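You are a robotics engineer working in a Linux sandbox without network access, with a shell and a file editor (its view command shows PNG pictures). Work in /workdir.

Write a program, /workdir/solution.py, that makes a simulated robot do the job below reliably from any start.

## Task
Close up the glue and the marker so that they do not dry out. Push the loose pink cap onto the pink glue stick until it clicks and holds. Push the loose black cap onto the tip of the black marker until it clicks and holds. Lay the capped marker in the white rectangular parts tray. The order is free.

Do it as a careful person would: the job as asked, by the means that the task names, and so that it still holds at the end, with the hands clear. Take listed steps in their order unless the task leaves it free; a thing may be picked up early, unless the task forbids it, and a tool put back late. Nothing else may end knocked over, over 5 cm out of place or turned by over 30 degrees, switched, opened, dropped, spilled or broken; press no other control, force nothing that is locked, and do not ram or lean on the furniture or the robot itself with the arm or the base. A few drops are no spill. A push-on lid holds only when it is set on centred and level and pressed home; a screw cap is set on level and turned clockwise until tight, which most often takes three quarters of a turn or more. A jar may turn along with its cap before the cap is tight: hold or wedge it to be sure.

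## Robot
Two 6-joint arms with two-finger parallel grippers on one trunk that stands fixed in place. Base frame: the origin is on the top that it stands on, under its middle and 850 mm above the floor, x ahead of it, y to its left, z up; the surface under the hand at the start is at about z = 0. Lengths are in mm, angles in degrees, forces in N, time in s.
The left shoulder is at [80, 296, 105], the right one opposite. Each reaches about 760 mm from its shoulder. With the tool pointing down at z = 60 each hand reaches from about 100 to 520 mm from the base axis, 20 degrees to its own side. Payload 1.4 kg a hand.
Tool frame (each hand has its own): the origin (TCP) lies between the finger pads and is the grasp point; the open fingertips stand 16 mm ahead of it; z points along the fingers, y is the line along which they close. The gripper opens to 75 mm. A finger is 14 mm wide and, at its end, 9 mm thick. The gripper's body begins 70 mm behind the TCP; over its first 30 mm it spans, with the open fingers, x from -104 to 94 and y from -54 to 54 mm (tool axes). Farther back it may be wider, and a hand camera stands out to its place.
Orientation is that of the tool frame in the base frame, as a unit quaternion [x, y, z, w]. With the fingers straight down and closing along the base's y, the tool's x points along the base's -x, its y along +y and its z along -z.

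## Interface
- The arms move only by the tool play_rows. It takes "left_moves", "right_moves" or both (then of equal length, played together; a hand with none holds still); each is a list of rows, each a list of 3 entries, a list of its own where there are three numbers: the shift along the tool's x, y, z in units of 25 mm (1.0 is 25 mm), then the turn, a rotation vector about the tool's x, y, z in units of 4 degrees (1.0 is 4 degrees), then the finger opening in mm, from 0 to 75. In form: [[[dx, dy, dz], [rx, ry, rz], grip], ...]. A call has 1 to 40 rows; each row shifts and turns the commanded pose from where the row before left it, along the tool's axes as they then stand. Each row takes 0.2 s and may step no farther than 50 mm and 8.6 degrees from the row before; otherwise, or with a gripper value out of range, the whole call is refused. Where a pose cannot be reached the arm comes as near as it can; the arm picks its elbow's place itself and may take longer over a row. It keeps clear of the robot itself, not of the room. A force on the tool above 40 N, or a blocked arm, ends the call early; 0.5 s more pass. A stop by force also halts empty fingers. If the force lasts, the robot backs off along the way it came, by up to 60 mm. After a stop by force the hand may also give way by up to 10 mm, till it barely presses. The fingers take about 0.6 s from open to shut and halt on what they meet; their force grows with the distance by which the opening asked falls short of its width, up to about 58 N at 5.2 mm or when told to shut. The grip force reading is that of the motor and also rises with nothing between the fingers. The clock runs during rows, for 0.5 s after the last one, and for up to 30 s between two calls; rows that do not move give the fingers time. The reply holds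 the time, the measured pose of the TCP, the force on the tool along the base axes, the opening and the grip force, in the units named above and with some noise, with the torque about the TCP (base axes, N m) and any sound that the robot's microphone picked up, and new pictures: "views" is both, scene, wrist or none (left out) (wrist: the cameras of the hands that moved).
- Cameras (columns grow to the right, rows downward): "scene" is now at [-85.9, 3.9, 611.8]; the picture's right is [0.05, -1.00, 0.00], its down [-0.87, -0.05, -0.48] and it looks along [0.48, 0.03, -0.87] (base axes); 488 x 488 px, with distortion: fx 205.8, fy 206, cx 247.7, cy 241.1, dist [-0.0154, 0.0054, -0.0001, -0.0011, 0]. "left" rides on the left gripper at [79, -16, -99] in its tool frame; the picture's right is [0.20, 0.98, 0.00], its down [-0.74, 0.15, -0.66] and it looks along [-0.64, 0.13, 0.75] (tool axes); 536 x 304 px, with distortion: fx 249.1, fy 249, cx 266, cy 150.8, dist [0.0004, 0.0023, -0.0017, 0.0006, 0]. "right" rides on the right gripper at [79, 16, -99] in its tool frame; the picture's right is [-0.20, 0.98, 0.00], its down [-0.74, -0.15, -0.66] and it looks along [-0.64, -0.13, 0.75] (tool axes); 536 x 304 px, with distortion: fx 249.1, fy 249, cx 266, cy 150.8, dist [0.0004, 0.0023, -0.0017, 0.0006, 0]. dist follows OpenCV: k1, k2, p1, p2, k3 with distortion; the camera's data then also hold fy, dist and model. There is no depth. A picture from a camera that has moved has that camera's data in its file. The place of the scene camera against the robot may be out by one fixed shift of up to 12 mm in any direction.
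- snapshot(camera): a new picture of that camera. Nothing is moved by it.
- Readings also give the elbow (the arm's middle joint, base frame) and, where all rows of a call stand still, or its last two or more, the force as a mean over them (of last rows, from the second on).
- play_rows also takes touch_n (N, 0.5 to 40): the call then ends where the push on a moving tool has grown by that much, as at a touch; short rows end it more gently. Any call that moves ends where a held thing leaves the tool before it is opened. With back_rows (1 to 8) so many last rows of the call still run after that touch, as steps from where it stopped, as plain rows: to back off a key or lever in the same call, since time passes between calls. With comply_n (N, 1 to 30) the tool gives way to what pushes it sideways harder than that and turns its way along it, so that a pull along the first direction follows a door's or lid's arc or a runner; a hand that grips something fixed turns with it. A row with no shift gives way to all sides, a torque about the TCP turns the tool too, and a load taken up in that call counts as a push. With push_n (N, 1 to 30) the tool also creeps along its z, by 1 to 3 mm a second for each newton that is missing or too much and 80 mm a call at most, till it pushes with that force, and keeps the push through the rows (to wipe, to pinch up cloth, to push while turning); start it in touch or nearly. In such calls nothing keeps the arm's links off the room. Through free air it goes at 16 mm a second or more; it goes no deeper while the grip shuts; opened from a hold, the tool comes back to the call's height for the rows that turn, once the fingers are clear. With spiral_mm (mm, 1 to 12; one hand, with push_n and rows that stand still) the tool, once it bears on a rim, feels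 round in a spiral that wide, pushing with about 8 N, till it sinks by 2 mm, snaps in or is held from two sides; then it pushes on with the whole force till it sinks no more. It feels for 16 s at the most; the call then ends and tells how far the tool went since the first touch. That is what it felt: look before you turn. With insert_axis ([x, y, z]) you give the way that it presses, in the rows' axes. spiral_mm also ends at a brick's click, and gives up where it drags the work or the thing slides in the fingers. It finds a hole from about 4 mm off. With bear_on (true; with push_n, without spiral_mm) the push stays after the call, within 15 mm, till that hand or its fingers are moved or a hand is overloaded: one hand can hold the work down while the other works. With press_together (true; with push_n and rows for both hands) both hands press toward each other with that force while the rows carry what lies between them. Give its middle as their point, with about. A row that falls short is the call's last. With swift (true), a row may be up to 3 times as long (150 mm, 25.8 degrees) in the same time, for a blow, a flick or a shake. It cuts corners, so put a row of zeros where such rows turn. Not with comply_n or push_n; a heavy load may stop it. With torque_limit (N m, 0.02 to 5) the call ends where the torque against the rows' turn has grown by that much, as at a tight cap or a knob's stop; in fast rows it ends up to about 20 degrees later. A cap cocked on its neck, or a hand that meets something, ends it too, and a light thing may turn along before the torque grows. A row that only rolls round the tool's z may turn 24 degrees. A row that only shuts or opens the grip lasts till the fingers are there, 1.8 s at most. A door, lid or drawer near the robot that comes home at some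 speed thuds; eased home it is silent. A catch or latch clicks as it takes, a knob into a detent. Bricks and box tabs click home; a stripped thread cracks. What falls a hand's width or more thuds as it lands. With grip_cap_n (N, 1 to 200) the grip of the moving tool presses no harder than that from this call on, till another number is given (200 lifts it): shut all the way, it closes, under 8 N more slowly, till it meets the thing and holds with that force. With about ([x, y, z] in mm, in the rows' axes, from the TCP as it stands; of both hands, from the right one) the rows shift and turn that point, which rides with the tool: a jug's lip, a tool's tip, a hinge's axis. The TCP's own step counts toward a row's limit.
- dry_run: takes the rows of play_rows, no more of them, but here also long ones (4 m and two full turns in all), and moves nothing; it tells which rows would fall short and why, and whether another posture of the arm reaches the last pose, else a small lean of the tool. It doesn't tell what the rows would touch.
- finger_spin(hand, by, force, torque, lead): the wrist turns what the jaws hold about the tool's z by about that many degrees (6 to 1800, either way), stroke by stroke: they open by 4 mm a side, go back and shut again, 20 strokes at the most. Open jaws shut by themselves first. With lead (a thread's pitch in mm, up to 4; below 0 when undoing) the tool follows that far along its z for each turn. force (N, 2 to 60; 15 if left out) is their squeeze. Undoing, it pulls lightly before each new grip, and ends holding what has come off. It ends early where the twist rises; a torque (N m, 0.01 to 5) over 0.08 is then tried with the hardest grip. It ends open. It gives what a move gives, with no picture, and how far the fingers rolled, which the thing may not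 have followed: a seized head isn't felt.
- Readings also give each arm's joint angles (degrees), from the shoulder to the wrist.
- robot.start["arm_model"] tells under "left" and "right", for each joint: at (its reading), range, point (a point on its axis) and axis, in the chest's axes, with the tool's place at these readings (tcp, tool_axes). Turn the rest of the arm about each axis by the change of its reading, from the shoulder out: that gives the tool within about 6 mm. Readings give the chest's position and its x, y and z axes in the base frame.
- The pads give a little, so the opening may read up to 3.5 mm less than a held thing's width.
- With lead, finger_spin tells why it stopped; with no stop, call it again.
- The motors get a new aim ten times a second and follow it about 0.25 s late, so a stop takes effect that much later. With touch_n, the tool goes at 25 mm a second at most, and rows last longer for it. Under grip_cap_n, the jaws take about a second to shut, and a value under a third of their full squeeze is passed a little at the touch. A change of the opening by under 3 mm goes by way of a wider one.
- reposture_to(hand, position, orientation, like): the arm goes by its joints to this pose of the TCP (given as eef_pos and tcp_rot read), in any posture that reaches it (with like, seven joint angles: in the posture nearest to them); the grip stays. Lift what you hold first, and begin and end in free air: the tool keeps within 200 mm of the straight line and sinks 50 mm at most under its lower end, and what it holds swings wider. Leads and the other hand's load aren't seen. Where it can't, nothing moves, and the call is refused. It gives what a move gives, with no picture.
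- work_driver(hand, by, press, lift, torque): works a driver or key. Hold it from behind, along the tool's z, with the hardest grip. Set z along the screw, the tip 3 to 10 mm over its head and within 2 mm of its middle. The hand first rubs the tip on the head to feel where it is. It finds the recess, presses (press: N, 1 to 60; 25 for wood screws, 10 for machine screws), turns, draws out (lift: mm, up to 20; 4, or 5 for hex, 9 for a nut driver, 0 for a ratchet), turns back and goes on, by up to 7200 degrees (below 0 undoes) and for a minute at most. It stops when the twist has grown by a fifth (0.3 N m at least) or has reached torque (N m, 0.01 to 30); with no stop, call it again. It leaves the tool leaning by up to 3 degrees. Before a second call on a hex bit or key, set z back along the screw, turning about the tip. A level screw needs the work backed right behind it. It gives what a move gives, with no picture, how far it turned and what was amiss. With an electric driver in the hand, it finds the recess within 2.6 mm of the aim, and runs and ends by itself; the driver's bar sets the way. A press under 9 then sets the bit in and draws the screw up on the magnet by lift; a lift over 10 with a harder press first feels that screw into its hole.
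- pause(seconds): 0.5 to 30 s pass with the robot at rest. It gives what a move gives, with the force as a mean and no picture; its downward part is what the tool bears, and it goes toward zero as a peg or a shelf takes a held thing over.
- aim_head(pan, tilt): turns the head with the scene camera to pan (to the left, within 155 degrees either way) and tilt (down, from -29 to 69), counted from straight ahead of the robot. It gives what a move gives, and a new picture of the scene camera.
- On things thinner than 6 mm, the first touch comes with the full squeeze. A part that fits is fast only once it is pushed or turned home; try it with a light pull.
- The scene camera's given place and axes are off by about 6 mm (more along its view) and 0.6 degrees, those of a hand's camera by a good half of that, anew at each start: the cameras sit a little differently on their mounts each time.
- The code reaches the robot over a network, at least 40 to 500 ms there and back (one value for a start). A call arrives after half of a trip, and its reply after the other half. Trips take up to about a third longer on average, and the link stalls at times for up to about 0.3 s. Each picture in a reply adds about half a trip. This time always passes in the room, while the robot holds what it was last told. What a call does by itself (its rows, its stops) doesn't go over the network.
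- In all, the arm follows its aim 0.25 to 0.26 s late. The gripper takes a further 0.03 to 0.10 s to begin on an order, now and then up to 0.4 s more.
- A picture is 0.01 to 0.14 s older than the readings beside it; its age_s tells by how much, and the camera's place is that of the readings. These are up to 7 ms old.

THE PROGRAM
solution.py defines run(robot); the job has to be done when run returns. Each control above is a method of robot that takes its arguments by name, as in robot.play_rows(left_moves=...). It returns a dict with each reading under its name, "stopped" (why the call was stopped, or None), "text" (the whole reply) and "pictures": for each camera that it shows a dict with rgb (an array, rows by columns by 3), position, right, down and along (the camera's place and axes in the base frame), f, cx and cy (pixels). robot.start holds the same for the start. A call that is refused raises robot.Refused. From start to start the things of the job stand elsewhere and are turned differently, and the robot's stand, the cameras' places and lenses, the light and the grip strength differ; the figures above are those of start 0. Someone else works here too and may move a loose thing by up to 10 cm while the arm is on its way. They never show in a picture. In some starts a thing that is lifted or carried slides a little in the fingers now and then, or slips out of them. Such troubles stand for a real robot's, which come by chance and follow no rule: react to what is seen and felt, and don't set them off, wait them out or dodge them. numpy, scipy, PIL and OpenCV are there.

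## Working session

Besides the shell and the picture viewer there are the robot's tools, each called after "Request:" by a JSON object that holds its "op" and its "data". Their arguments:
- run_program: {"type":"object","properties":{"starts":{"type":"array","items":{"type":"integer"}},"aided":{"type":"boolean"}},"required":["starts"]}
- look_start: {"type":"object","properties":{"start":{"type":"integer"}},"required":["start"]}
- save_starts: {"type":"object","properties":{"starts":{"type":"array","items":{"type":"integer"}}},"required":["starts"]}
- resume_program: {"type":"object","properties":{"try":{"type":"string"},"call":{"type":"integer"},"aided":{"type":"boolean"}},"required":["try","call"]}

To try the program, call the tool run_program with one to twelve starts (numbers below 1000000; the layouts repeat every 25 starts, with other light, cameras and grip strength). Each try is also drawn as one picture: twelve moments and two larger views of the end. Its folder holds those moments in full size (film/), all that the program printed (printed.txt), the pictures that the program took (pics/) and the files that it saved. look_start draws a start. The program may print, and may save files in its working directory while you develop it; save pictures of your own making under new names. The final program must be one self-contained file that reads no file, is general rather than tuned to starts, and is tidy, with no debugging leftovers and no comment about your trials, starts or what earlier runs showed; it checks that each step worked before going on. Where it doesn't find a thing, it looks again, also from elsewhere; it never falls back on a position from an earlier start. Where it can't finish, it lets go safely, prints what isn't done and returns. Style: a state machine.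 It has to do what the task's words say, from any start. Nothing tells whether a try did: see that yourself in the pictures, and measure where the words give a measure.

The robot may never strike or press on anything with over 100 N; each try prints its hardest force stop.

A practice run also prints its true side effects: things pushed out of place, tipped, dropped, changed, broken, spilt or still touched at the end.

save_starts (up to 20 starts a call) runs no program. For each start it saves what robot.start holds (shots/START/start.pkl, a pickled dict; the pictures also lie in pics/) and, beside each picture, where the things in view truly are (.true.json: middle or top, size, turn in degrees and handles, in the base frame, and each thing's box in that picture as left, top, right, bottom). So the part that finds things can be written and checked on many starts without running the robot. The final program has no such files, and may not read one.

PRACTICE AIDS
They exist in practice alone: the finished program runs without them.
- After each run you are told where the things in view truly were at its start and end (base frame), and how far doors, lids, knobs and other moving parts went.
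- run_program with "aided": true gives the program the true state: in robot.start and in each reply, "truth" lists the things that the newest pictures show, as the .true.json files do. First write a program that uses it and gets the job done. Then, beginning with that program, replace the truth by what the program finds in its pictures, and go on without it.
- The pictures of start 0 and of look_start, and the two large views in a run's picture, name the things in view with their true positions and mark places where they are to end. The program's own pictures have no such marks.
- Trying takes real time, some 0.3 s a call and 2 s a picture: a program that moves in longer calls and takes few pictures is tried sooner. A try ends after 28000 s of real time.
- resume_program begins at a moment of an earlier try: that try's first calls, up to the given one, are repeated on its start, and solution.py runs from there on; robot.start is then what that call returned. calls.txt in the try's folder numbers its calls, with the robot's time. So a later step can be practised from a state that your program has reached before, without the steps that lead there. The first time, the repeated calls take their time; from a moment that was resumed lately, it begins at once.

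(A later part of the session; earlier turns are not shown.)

```bash
cd /workdir; cat src/60_space.py src/65_plan.py
```

```text
# ---------------------------------------------------------------- free space
# A margin of 1 is ample room; at 0 there is none.

AMPLE_ANGLE, AMPLE_GAP = 14.0, 25.0  # to a joint's limit, to an obstacle
VOXELS = np.stack(np.meshgrid(np.arange(100, 621, 8.0), np.arange(-520, 521, 8.0),
                              np.arange(4, 160, 10.0), indexing="ij"), -1)
# Points on the robot's pole and on the plates that its arms stand on.
STAND = np.array([(-5 - 0.21 * z, 0, z) + np.interp(z, (60, 140), (56, 26)) * heading(angle)
                  for z in range(0, 520, 12) for angle in range(0, 360, 20)]
                 + [(x, side * y, 8) for x in range(20, 91, 14) for y in range(200, 401, 14)
                    for side in SIDE.values()])
SPHERE = np.array([np.sqrt(1 - z * z) * heading(137.5 * i) + z * Z
                   for i, z in enumerate(np.linspace(-0.98, 0.98, 60))])


class Clutter:
    """Where other things may stand: as high as their outlines in the head's pictures allow.

    Red parts lie flat and the green pallet is low; what is blue or dark may be tall.
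    """

    def __init__(self):
        self.marked = np.zeros(VOXELS.shape[:3], bool)

    def update(self, sight, things):
        red, green, blue = np.moveaxis(sight.view.even, -1, 0)
        dark = sight.view.even.max(2) < 0.3
        tall = np.select([red > 1.6 * green + 0.1, green > 1.4 * blue + 0.1,
                          dark | (blue > 1.4 * red + 0.1)], [8.0, 58.0, 160.0]).astype(np.float32)
        tall = cv2.morphologyEx(tall * (1 - sight.hidden), cv2.MORPH_CLOSE, np.ones((21, 21)))
        pixels = sight.view.project(VOXELS)
        seen = sight.shows(pixels)
        self.marked[seen] = (sample(tall, pixels) > VOXELS[..., 2])[seen]
        for thing in things:
            self.marked[thing.distance(VOXELS[:, :, 0]) < 28] = False

    def points(self):
        return VOXELS[np.logical_and.accumulate(self.marked, axis=2)]


def nearest(tree, points, limit=50):
    """For each set of points, the least distance to those of a tree, up to a limit."""
    return tree.query(points, distance_upper_bound=limit)[0].min(-1).clip(None, limit)


def narrowed(margin, judge):
    """The margins, lowered by a costlier judge of those that still leave room."""
    live = np.flatnonzero(margin > 0)
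    if len(live):
        margin[live] = np.minimum(margin[live], judge(live))
    return margin


class Space:
    """The room that one arm has. points ride on its tool; those marked low may near the table.

    failures are the tool poses at which a step went wrong before.
    """

    def __init__(self, chain, points, low, obstacles, failures=()):
        self.chain, self.points, self.low, self.tree = chain, points, low, cKDTree(obstacles)
        self.failures = failures

    def clearance(self, angles):
        """The least gap between the arm and anything else, for each set of joint angles."""
        points = carry(self.chain.pose(angles), self.points)
        to_base = np.maximum(norm((points - self.chain.base)[..., :2]) - 55, points[..., 2] - 160)
        return np.min([nearest(self.tree, points), points[:, ~self.low, 2].min(1), to_base.min(1),
                       nearest(self.tree, self.chain.spine(angles)[:, 5:], 100) - LINK,
                       self.chain.outreach(angles)], axis=0)

    def reach(self, *stages):
        """The margin to the joints' limits over some stages, each a stack of poses."""
        return np.min([self.chain.solve(poses)[1] for poses in stages], axis=0) / AMPLE_ANGLE

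    def narrow(self, margin, *stages):
        """The margins, lowered by the reach, the clearance and the failures at these stages."""
        margin = np.minimum(margin, self.reach(*stages))
        for poses in stages:
            narrowed(margin, lambda i: self.clearance(self.chain.solve(poses[i])[0]) / AMPLE_GAP)
        for failure in self.failures:
            apart = carry(np.array(stages), 150 * np.eye(3)) - carry(failure, 150 * np.eye(3))
            margin -= 0.4 * np.exp(-(apart ** 2).sum((2, 3)).min(0) / 100 ** 2)
        return margin


class Pair:
    """The room that the two arms leave each other, and each other's cameras."""

    def __init__(self, rig, openings):
        self.chains, self.eyes = rig.chains, {hand: rig.mounts[hand][:3, 3] for hand in HANDS}
        self.trees = {hand: cKDTree(hand_points(hand, openings[hand])) for hand in HANDS}

    def _gap(self, hand, poses, points, limit=50):
        return nearest(self.trees[hand], carry(inverse(poses[hand]), points), limit)

    def clearance(self, poses):
        spines = {hand: chain.spine(chain.solve(poses[hand])[0])
                  for hand, chain in self.chains.items()}
        gaps = [self._gap("right", poses, carry(poses["left"], self.trees["left"].data)),
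                norm(spines["left"][:, None] - spines["right"][:, :, None]).min((1, 2)) - 2 * LINK]
        gaps += [self._gap(hand, poses, spines[OTHER[hand]], 100) - LINK for hand in HANDS]
        return np.min(gaps, axis=0)

    def sight(self, poses, target, axis):
        """The margin by which both cameras see a point on an axis, from above and two sides."""
        rays = {hand: carry(poses[hand], self.eyes[hand]) - target for hand in HANDS}
        sides = [unit(across(ray, axis)) for ray in rays.values()]
        margins = [norm(np.cross(*sides)) / 0.4 - 1]
        for hand, ray in rays.items():
            way = target[..., None, :] + np.linspace(0.15, 1, 16)[:, None] * ray[:, None]
            margins += [unit(ray)[:, 2] / 0.33, self._gap(OTHER[hand], poses, way) / 8 - 0.5]
        return np.min(margins, axis=0)


# ---------------------------------------------------------------- planning

RANDOM = np.random.default_rng(0)
ENOUGH = 0.3  # the least margin of a plan that is carried out
SLACK = 22.0  # how much wider than a thing the fingers open

# Where a hand waits: out of the way, but with a load not over the pallet.
PARK = {hand: frame(attitude(10 * SIDE[hand], 35), (220, 330 * SIDE[hand], 190)) for hand in HANDS}
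HOLD = {"left": PARK["left"], "right": frame(attitude(40, 25), (195, -140, 170))}

# Poses on the way to a grasp, in the frame of the tool at the grasp.
NEAR, BACK, LOOK = offset((0, 0, -35)), offset((0, 0, -70)), offset((35, 0, -110))

# Where along its axis a thing is gripped, and the slant (least, best, most) that its working end
# then has: the angle from the fingers' direction toward the hand's camera.
Grip = collections.namedtuple("Grip", "station sense slants")
GRIPS = {GLUE_CAP: Grip(25, -1, (18, 27, 44)), MARKER_CAP: Grip(25, -1, (18, 30, 44)),
         MARKER: Grip(76, 1, (62, 84, 104)), CLOSED_MARKER: Grip(64, 1, (-180, 105, 180)),
         GLUE: Grip(42, 1, (84, 95, 115)), CLOSED_GLUE: Grip(91, -1, (18, 27, 44))}
STANDABLE = (-50, 60)  # the slants with which a thing can be stood on its working end

# A cap, its body and the two as one. Along the body, the cap's mouth passes the neck's end at
# gate, if it is no more than play off centre, and is home at seat.
Closure = collections.namedtuple("Closure", "cap body closed gate seat play")
GLUE_CLOSURE = Closure(GLUE_CAP, GLUE, CLOSED_GLUE, 87.6, 66.5, 1.2)
MARKER_CLOSURE = Closure(MARKER_CAP, MARKER, CLOSED_MARKER, 108.2, 93.0, 0.8)
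STAND_OFF = 44.0  # between a cap's mouth and its body's tip, before they have been measured

Plan = collections.namedtuple("Plan", "margin pose")


def search(rate, *spans, count=900, rounds=5):
    """The best-rated point within the spans and its rating, by sampling ever closer round it."""
    low, high = np.transpose(spans)
    points = RANDOM.uniform(low, high, (count, len(spans)))
    for step in range(rounds):
        merit = rate(*points.T)
        best = points[np.argsort(-merit)[:8]]
        scatter = RANDOM.normal(size=(min(count // 3, 400), len(spans))) * (high - low) / 10
        points = np.vstack([best, best[RANDOM.integers(8, size=len(scatter))]
                            + scatter * 0.6 ** step]).clip(low, high)
    return merit.max(), best[:1].T


def slant(thing, tool):
    end = GRIPS[thing.shape].sense * thing.axis
    return np.degrees(np.arctan2(dot(end, tool[..., :3, 0]), dot(end, tool[..., :3, 2])))


def misgrip(load):
    """By how many degrees a load's slant lies beyond what is usable; below 0 if it is within."""
    least, _, most = GRIPS[load.shape].slants
    return np.abs(slant(load, np.eye(4)) - (least + most) / 2) - (most - least) / 2


class Planner:
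    """Chooses poses and ways that leave the arms ample room among the things as last seen."""

    def __init__(self, rig, things, clutter):
        self.rig, self.things, self.clutter = rig, things, clutter
        self.goals = {}  # where each hand was last sent
        self.failures = {hand: [] for hand in HANDS}

    def note_failure(self):
        """Have later plans shun the poses to which the hands were last sent."""
        while self.goals:
            hand, goal = self.goals.popitem()
            self.failures[hand].append(goal)

    def load(self, hand):
        return next((thing for thing in self.things.values() if thing.hand == hand), None)

    def rest(self, hand):
        return (HOLD if self.load(hand) else PARK)[hand]

    def _load_points(self, hand):
        load = self.load(hand)
        return load.surface() if load else np.zeros((0, 3))

    def arm(self, hand, pose):
        """The spine of an arm, and points on its hand and load, with its tool at pose."""
        chain, opening = self.rig.chains[hand], self.rig.grip[hand] or self.rig.opening(hand)
        points = np.vstack([hand_points(hand, opening), self._load_points(hand)])
        return chain.spine(chain.solve(pose)[0][0]), carry(pose, points)

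    def _obstacles(self, skip=None, arms=()):
        """Points on all that is about, but for one shape; arms holds pairs of hand and pose."""
        parts = [STAND, self.clutter.points()]
        parts += [thing.surface() for shape, thing in self.things.items()
                  if not thing.hand and shape is not skip]
        for spine, points in itertools.starmap(self.arm, arms):
            parts += [points, (spine[:, None] + LINK * SPHERE).reshape(-1, 3)]
        return np.vstack(parts)

    def _work_space(self, hand, opening, extra, skip=None, alone=True):
        """For work near the table; alone, with the other arm at rest."""
        points = np.vstack([hand_points(hand, opening), extra])
        low = (points[:, 2] > -12) | (np.arange(len(points)) >= len(points) - len(extra))
        arms = [(OTHER[hand], self.rest(OTHER[hand]))] if alone else []
        return Space(self.rig.chains[hand], points, low, self._obstacles(skip, arms), self.failures[hand])

    def route(self, hand, goal):
        """The poses of a way to goal, bent round what is in between; None if there is none."""
        chain, other, self.goals[hand] = self.rig.chains[hand], OTHER[hand], goal
        obstacles = self._obstacles(arms=[(other, self.rig.tool(other))])
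        own = self.arm(hand, np.eye(4))[1]
        space = Space(chain, own, np.zeros(len(own), bool), obstacles)
        ends = chain.solve([self.rig.command[hand], goal])[0]
        share = np.linspace(0, 1, 20)[:, None]
        first, last = space.clearance(ends)
        wanted = np.minimum(first + 200 * share, last + 200 * (1 - share)).clip(None, 38)[:, 0]

        def way(*bends, share=share):
            bend = np.sin(np.pi * share).clip(0) ** 0.8 * np.transpose(bends)[:, None]
            return (ends[0] + share * (ends[1] - ends[0]) + bend).clip(*(chain.range + (1, -1)).T)

        def gaps(*bends):
            return space.clearance(way(*bends).reshape(-1, 6)).reshape(-1, len(share))

        def rate(*bends):
            lack = (wanted - gaps(*bends)).clip(0)
            return -lack.max(1) - lack.mean(1) - norm(np.transpose(bends)) / 8

        bends = np.zeros((6, 1))
        if rate(*bends) < -6:
            bends = max((rate(*bends)[0], bends), search(rate, *[(-35, 35)] * 6, count=90),
                        key=lambda found: found[0])[1]
        if gaps(*bends).min() < min(6, first - 2):
            return None
        count = int((np.abs(ends[1] - ends[0]) + 2 * np.abs(bends[:, 0])).max() / 3.5) + 2
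        poses = chain.pose(way(*bends, share=np.linspace(0, 1, count)[:, None])[0])
        return [*poses[1:-1], goal]

    def _grasping(self, shape, hand, usable=True):
        """A function that gives the grasps of a thing at some yaws and pitches, with margins.

        A usable grasp is one to work with or, for a thing that lies but ought to stand, one to
        stand it up with. Any other only has to let the thing be laid down.
        """
        station, sense, (least, best, most) = GRIPS[shape]
        sight_line = np.outer(np.linspace(0.3, 1, 6), self.rig.mounts[hand][:3, 3])
        space = self._work_space(hand, 2 * shape.radius + SLACK, sight_line, skip=shape)

        def grasps(thing, yaw, pitch):
            if thing.upright:
                depth, place = 8, thing.middle * (1, 1, 0) + station * Z
            else:
                yaw = bearing(thing.axis) + 180 * (yaw > 0)
                depth = (19 - pitch / 18 - shape.radius) / np.cos(np.radians(pitch))
                place = thing.point(station)
            rot = attitude(yaw, pitch)
            poses = frame(rot, place - times(depth, rot[..., 2]))
            found = slant(thing, poses)
            if not usable:
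                fits, cost = True, np.abs(pitch - (28 if thing.upright else 5)) / 150
            elif sense < 0 and not thing.upright:
                spare = np.minimum(found - STANDABLE[0], STANDABLE[1] - found)
                fits, cost = spare > 0, (5 - spare).clip(0) / 50
            else:
                fits, cost = (least < found) & (found < most), np.abs(found - best) / 150
            margin = np.where(fits, 1.0, -9.0)
            return space.narrow(margin, poses, poses @ NEAR, poses @ LOOK) - cost, poses
        return grasps

    def grasp(self, thing, hand, usable=True):
        grasps = self._grasping(thing.shape, hand, usable)
        margin, best = search(lambda *p: grasps(thing, *p)[0], (-180, 180), (-32, 46))
        return Plan(margin, grasps(thing, *best)[1][0])

    def viewing(self, hand, point, outward, reach):
        """A tool pose at which the hand's camera faces a point from a side and a distance."""
        eye = self.rig.mounts[hand][:3, 3]
        aim = eye - reach * unit(eye)
        space = self._work_space(hand, 75, np.outer(np.linspace(0.3, 1, 6), eye))

        def viewings(yaw, pitch, lean):
            poses = pinned(attitude(yaw, pitch, lean), aim, point)
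            rays = unit(carry(poses, eye) - point)
            tips = carry(poses, space.points)[..., 2].min(1)
            margin = np.min([rays @ outward / 0.3 - 1.4, rays[:, 2] / 0.2 - 1.5, tips / 12 - 1], axis=0)
            margin = space.narrow(margin.clip(None, 1), poses, poses @ BACK)
            return margin - np.abs(lean) / 300, poses

        margin, best = search(lambda *p: viewings(*p)[0], (-180, 180), (-20, 40), (-30, 30), count=2000)
        return Plan(margin, viewings(*best)[1][0])

    def setting(self, hand, taker=None):
        """A tool pose that sets the hand's load on the table, where the taker can grasp it.

        The load is stood up if that can be done, or else laid down. It may be let go at an
        incline from which it sinks onto its foot or its side.
        """
        load = self.load(hand)
        shape = load.shape
        space = self._work_space(hand, 2 * shape.radius + SLACK, load.surface())
        grasps = taker and self._grasping(shape, taker)
        steady = 0.62 * np.degrees(np.arctan(2 * shape.radius / shape.length))

        def settings(upright, x, y, yaw, incline, *grasp):
            place = times(x, X) + times(y, Y)
            if upright:
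                tilt = incline * steady / 45
                thing = Thing(shape, frame(about(Z, yaw), place))
                lift = shape.radius * np.abs(np.sin(np.radians(tilt)))
                released = Thing(shape, thing.pose @ frame(about(Y, tilt), times(lift, Z)))
            else:
                thing = lying(shape, place + shape.radius * Z, yaw)
                lift = shape.length / 2 * np.abs(np.sin(np.radians(incline)))
                released = lying(shape, thing.middle + times(lift, Z), yaw, incline)
            poses = released.pose @ inverse(load.pose)
            sunk = (-carry(poses, space.points[space.low])[..., 2].min(1)).clip(0)
            poses = shifted(poses, times(sunk, Z))
            taken = taker and not (upright and shape is GLUE)
            margin = grasps(thing, *grasp)[0] if taken else np.ones(len(x))
            margin = space.narrow(margin, poses, poses @ NEAR, poses @ LOOK)
            return margin - norm(place - (290, 40, 0)) / 1000 - (incline / 85) ** 2, poses

        for upright in (False,) if shape in (MARKER, CLOSED_MARKER) else (True, False):
            margin, best = search(lambda *p: settings(upright, *p)[0], (170, 420), (-180, 260),
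                                  (-180, 180), (-45, 45), (-180, 180), (-32, 46), count=8000)
            if margin > ENOUGH:
                break
        return Plan(margin, settings(upright, *best)[1][0])

    def laying(self, hand):
        """A tool pose that holds the hand's load just over the floor of the tray."""
        load, tray = self.load(hand), self.things[TRAY]
        radius, half = load.shape.radius, load.shape.length / 2
        space = self._work_space(hand, 2 * radius + SLACK / 2, np.zeros((0, 3)))

        def layings(x, y, yaw, incline, roll, drop):
            height = Tray.FLOOR + radius + drop + half * np.abs(np.sin(np.radians(incline)))
            thing = lying(load.shape, np.column_stack([x, y, height]), yaw, incline)
            poses = tray.pose @ thing.pose @ frame(about(Z, roll), 0 * Z) @ inverse(load.pose)
            spare = Tray.spare(thing)
            tips = carry(poses, space.points[space.low])[..., 2].min(1) - Tray.FLOOR
            margin = np.minimum(spare / 10, tips + 0.5).clip(None, 1)
            margin = space.narrow(margin, poses, poses @ NEAR, poses @ LOOK)
            return margin - (height - Tray.FLOOR - radius) / 60, poses

        margin, best = search(lambda *p: layings(*p)[0], (-5, 5), (-15, 15), (-180, 180),
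                              (-20, 20), (-40, 40), (3, 14), count=6000, rounds=7)
        return Plan(margin, layings(*best)[1][0])

    def reaches_stick(self, hand):
        """Whether a hand could put the pink cap on the stick where that stands."""
        mouth = about(Y, 30) @ Z
        cap = Thing(GLUE_CAP, axis_frame(-mouth, 8 * Z + GRIPS[GLUE_CAP].station * mouth, Y), hand)
        planner = Planner(self.rig, {**self.things, GLUE_CAP: cap}, self.clutter)
        return planner.meeting(GLUE_CLOSURE, count=5000, rounds=5).margin > ENOUGH

    def meeting(self, closure, count=20000, rounds=9):
        """Tool poses at which the cap stands off the tip of its body, seen by both cameras.

        A body that is held comes to meet the cap. One that stands is watched by the free hand.
        """
        cap, body = self.things[closure.cap], self.things[closure.body]
        hand, other, tip = cap.hand, OTHER[cap.hand], body.shape.length
        openings = {hand: 2 * cap.shape.radius, other: 2 * body.shape.radius if body.hand else 75}
        pair = Pair(self.rig, openings)
        spaces = {hand: self._work_space(hand, openings[hand] + SLACK, cap.surface(), body.shape, False),
                  other: self._work_space(other, openings[other], self._load_points(other), None, False)}
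        eye = self.rig.mounts[other][:3, 3]

        def held(x, y, z, yaw, incline, roll):
            poses = (lying(body.shape, np.column_stack([x, y, z]), yaw, incline).pose
                     @ frame(about(Z, roll), 0 * Z))
            return poses, poses @ inverse(body.pose), z / 1000

        def standing(yaw, pitch, lean, reach, dip):
            rot = attitude(yaw, pitch, lean)
            aim = eye - times(reach, about(Y, dip) @ unit(eye))
            return body.pose, frame(rot, body.point(tip) - dot(rot, aim[:, None])), reach / 500

        def meetings(roll, *where):
            place, other_poses, cost = (held if body.hand else standing)(*where)
            far, seated = ({other: other_poses,
                            hand: place @ frame(about(Z, roll), height * Z) @ inverse(cap.pose)}
                           for height in (tip + STAND_OFF, closure.seat))
            target = np.broadcast_to(carry(place, closure.seat * Z), (len(roll), 3))
            axis = np.broadcast_to(place[..., :3, 2], target.shape)
            margin = np.minimum(spaces[other].reach(other_poses), 1)
            margin = np.minimum(margin, spaces[hand].reach(far[hand], seated[hand]))

            def some(poses, i):
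                return {side: poses[side][i] for side in HANDS}

            narrowed(margin, lambda i: pair.sight(some(seated, i), target[i], axis[i]))
            narrowed(margin, lambda i: pair.clearance(some(far, i)) / AMPLE_GAP - 0.4)
            narrowed(margin, lambda i: pair.clearance(some(seated, i)) / (AMPLE_GAP / 2))
            margin = spaces[other].narrow(margin, other_poses)
            margin = spaces[hand].narrow(margin, far[hand], seated[hand], seated[hand] @ BACK)
            return margin - cost, far, cost

        spans = ([(220, 420), (-130, 130), (70, 200), (-180, 180), (-40, 50), (-100, 100)]
                 if body.hand else [(-130, 130), (10, 48), (-25, 25), (160, 300), (-12, 12)])
        _, best = search(lambda *p: meetings(*p)[0], (-180, 180), *spans, count=count, rounds=rounds)
        merit, far, cost = meetings(*best)
        return Plan((merit + cost)[0], {side: far[side][0] for side in HANDS})
```

```bash
cd /workdir; cat src/50_arm.py src/55_rig.py
```

```text
# ---------------------------------------------------------------- arms

DOWN = np.diag([-1.0, 1.0, -1.0])
LINK = 55.0  # radius of the arm round its spine
STIFFNESS = np.array([300.0, 300.0, 300.0, 22.0, 12.0, 12.0])  # of the joints, N m per radian


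def attitude(yaw, pitch=0.0, lean=0.0):
    """Fingers down, camera at the back as seen along yaw; pitch tips the fingers forward."""
    return about(Z, yaw) @ about(-Y, pitch) @ about(X, lean) @ DOWN


def spin(axis, radians):
    return Rotation.from_rotvec(np.outer(radians, axis))


def angle_about(axis, a, b):
    return np.arctan2(np.cross(a, b) @ axis, dot(a, b) - (a @ axis) * (b @ axis))


class Chain:
    """Kinematics of one arm: a base joint, three parallel joints, a tilt and a roll."""

    def __init__(self, model, chest):
        used = [i for i, (low, high) in enumerate(model["range"]) if high > low]
        self.zero = np.array(model["at"], float)[used]
        self.range = np.array(model["range"], float)[used]
        self.points = np.array(model["point"], float)[used] + chest
        self.axes = unit(np.array(model["axis"], float)[used])
        u, _, vt = np.linalg.svd(np.array(model["tool_axes"], float).T)
        self.home = frame(u @ vt, np.array(model["tcp"]) + chest)
        self.base = self.points[0] * (1, 1, 0)
        self.crossing = self.points[4] - across(self.points[4] - self.points[5], self.axes[5])

    def _moves(self, angles):
        """How each link has moved from where the model shows it."""
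        moves = [np.eye(4)]
        for point, axis, angle in zip(self.points, self.axes, np.transpose(angles - self.zero)):
            moves.append(moves[-1] @ pinned(about(axis, angle), point, point))
        return moves[1:]

    def pose(self, angles):
        return self._moves(angles)[-1] @ self.home

    def spine(self, angles):
        """Points along the middle of the base, the upper arm, the forearm and the wrist."""
        _, shoulder, elbow, wrist, tilt, _ = map(carry, self._moves(angles), self.points)
        centres = [a + share * (b - a) for a, b in ((shoulder, elbow), (elbow, wrist))
                   for share in (0.25, 0.5, 0.75, 1.0)]
        return np.stack([0 * shoulder + self.base + 50 * Z, shoulder] + centres + [tilt], -2)

    def outreach(self, angles):
        """How far the wrist is out from the zone over the base where the arm loses its way."""
        moves = self._moves(angles)
        outward = moves[0][..., :3, :3] @ unit(across(self.crossing - self.base, Z))
        return dot(carry(moves[4], self.crossing) - self.base, outward) - 35

    def braced(self, pose, point, force):
        """The command under which the soft joints stay at pose and push with a force (N).

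        The force and the point where it acts are given in the tool frame.
        """
        angles = self.solve(pose)[0][0]
        place, push = carry(pose, point), pose[:3, :3] @ force
        torques = [np.cross(move[:3, :3] @ axis, (place - carry(move, at)) / 1000) @ push
                   for move, axis, at in zip(self._moves(angles), self.axes, self.points)]
        return pose @ inverse(self.pose(angles)) @ self.pose(angles + np.degrees(torques / STIFFNESS))

    def solve(self, poses):
        """Joint angles for each pose, and the degrees left to the nearest joint limit."""
        move = np.reshape(poses, (-1, 4, 4)) @ inverse(self.home)
        base, shoulder, elbow, wrist, _, _ = self.points
        up, side, _, _, tilt_axis, roll_axis = self.axes
        goal = carry(move, self.crossing)
        swing = angle_about(up, self.crossing - base, goal - base)
        goal = spin(up, -swing).apply(goal - base) + base
        rest = spin(up, -swing) * Rotation.from_matrix(move[:, :3, :3])
        pointing = rest.apply(roll_axis)
        sense = np.sign(np.cross(tilt_axis, roll_axis) @ side)
        tilt = sense * (np.arcsin((pointing @ side).clip(-1, 1)) - np.arcsin(roll_axis @ side))
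        pitch = angle_about(side, spin(tilt_axis, tilt).apply(roll_axis), pointing)
        roll = angle_about(roll_axis, side,
                           (spin(tilt_axis, -tilt) * spin(side, -pitch) * rest).apply(side))
        span = goal - spin(side, pitch).apply(self.crossing - wrist) - shoulder
        upper, fore = elbow - shoulder, wrist - elbow
        cosine = (dot(span, span) - upper @ upper - fore @ fore) / (2 * norm(upper) * norm(fore))
        bent = angle_about(side, upper, fore)
        bend = np.sign(bent) * np.arccos(cosine.clip(-1, 1)) - bent
        lift = angle_about(side, upper + spin(side, bend).apply(fore), span)
        angles = self.zero + np.degrees([swing, lift, bend, pitch - lift - bend, tilt, roll]).T
        middle = self.range.mean(1)
        angles = (angles - middle + 180) % 360 - 180 + middle
        room = np.minimum(angles - self.range[:, 0], self.range[:, 1] - angles).min(1)
        straight = np.degrees(np.arccos(cosine.clip(-1, 1))) - 60 * (cosine - 1).clip(0)
        return angles, np.min([room, straight - 15, self.outreach(angles) / 3], axis=0)


def hand_points(hand, opening):
    """Points on the outside of a hand, in its tool frame."""
    points = []
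    for z in (17, 10, 2, -8, -20, -34, -48, -62):
        far = np.interp(z, (-62, -45, -20, 17), (-100, -60, -34, -8))
        thick = np.interp(z, (-50, -11, 17), (25, 9, 5))
        for x in np.linspace(7, far, int((7 - far) / 16) + 2):
            out = opening / 2 + thick * (1 if z > -12 else max(0.4, 1 + x / 100))
            points += [(x, s * y, z) for s in (1, -1) for y in (opening / 2, out)]
    points += itertools.product(np.linspace(-104, 12, 7), np.linspace(-54, 54, 7), [-66])
    points += itertools.product(np.linspace(-104, 12, 4), np.linspace(-54, 54, 4), [-95])
    for x, y, z in itertools.product((62, 79, 96), (-18, 0, 18), (-84, -118)):
        points.append((x, y - 16 * SIDE[hand], z))
    points += [(x, -16 * SIDE[hand], -122) for x in (0, 20, 40)]
    for angle, z in itertools.product(range(0, 360, 45), (-125, -160, -195)):
        points.append(heading(angle) * 36 + (-44, 0, z))
    return np.array(points, float)


class Setback(Exception):
    """A step did not work out."""


def line(start, goal, step=40.0, sweep=7.0):
    """Poses in even steps along the straight way from start to goal."""
    count = max(norm(goal[:3, 3] - start[:3, 3]) / step,
                norm(turn_vector(goal[:3, :3] @ start[:3, :3].T)) / sweep)
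    count = int(count) + 1
    return [between(start, goal, (i + 1) / count) for i in range(count)]


class Rig:
    """The robot's arms and cameras, with what was last asked of them and last read."""

    def __init__(self, robot):
        self.robot, self.reply = robot, robot.start
        chest = np.array(robot.start["chest position"], float)
        self.chains = {hand: Chain(robot.start["arm_model"][hand], chest) for hand in HANDS}
        self.command = {hand: self.tool(hand) for hand in HANDS}
        self.grip = {hand: min(self.opening(hand), 75.0) for hand in HANDS}
        self.mounts = dict.fromkeys(HANDS)
        self.errors = {hand: np.zeros(6) for hand in HANDS}
        self.clicked = False

    def tool(self, hand):
        return frame(Rotation.from_quat(self.reply[hand + "_tcp_rot"]).as_matrix(),
                     self.reply[hand + "_eef_pos"])

    def true_tool(self, hand):
        return erred(self.tool(hand), self.errors[hand])

    def opening(self, hand):
        return float(self.reply[hand + "_opening"])

    def _listen(self, reply):
        for sound in re.findall("snap|click|pop", reply.get("heard", "")):
            self.clicked = sound != "pop"
        return reply

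    def view(self, camera):
        picture = self._listen(self.robot.snapshot(camera=camera))["pictures"][camera]
        if camera not in HANDS:
            return View(picture)
        return View(picture, camera, self.tool(camera), self.mounts[camera], self.opening(camera))

    def play(self, paths):
        """Lead each hand through its poses; a hand with fewer waits at its last."""
        count = max(len(path) for path in paths.values())
        for first in range(0, count, 40):
            self.reply = self.robot.play_rows(**{
                hand + "_moves": [self._row(hand, path[min(i, len(path) - 1)])
                                  for i in range(first, min(first + 40, count))]
                for hand, path in paths.items()})
            self._listen(self.reply)
            if self.reply["stopped"] or "out of reach" in self.reply["text"]:
                self.command.update({hand: self.tool(hand) for hand in paths})
                raise Setback(f"a move ended early ({self.reply['stopped'] or 'out of reach'})")

    def _row(self, hand, pose):
        step = inverse(self.command[hand]) @ pose
        self.command[hand] = pose
        return [(step[:3, 3] / 25).tolist(), (turn_vector(step[:3, :3]) / 4).tolist(),
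                float(self.grip[hand])]

    def move(self, hand, *poses, step=35.0):
        legs = zip((self.command[hand], *poses), poses)
        self.play({hand: [pose for start, goal in legs for pose in line(start, goal, step)]})

    def set_grip(self, hand, opening):
        self.grip[hand] = opening
        self.play({hand: [self.command[hand]]})

    def aimed(self, hand, goal):
        """The command that brings the true tool to goal."""
        return self.command[hand] @ inverse(self.true_tool(hand)) @ goal

    def steer(self, hand, goal, within=1.0, step=12.0):
        """Bring the true tool to goal, making up for what the soft joints fall short.

        Where something holds the tool back, it is left there without pushing.
        """
        plain = self.aimed(hand, goal)
        for _ in range(3):
            self.move(hand, self.aimed(hand, goal), step=step)
            miss = goal[:3, 3] - self.true_tool(hand)[:3, 3]
            if norm(miss) < within:
                return
        if norm(miss) > within + 1.2:
            self.move(hand, shifted(plain, -miss))

    def lower(self, hand, depth):
        """Sink the tool in short steps by depth, or till the table holds it back."""
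        heights = [self.tool(hand)[2, 3]]
        for _ in range(depth // 2):
            self.move(hand, shifted(self.command[hand], -2 * Z))
            heights.append(self.tool(hand)[2, 3])
            print("  lower", round(heights[-2] - heights[-1], 1), self.reply[hand + "_wrist_force"][2])
            if len(heights) > 2 and heights[-3] - heights[-1] < 1.3:
                self.move(hand, shifted(self.command[hand], 2 * Z))
                return
```

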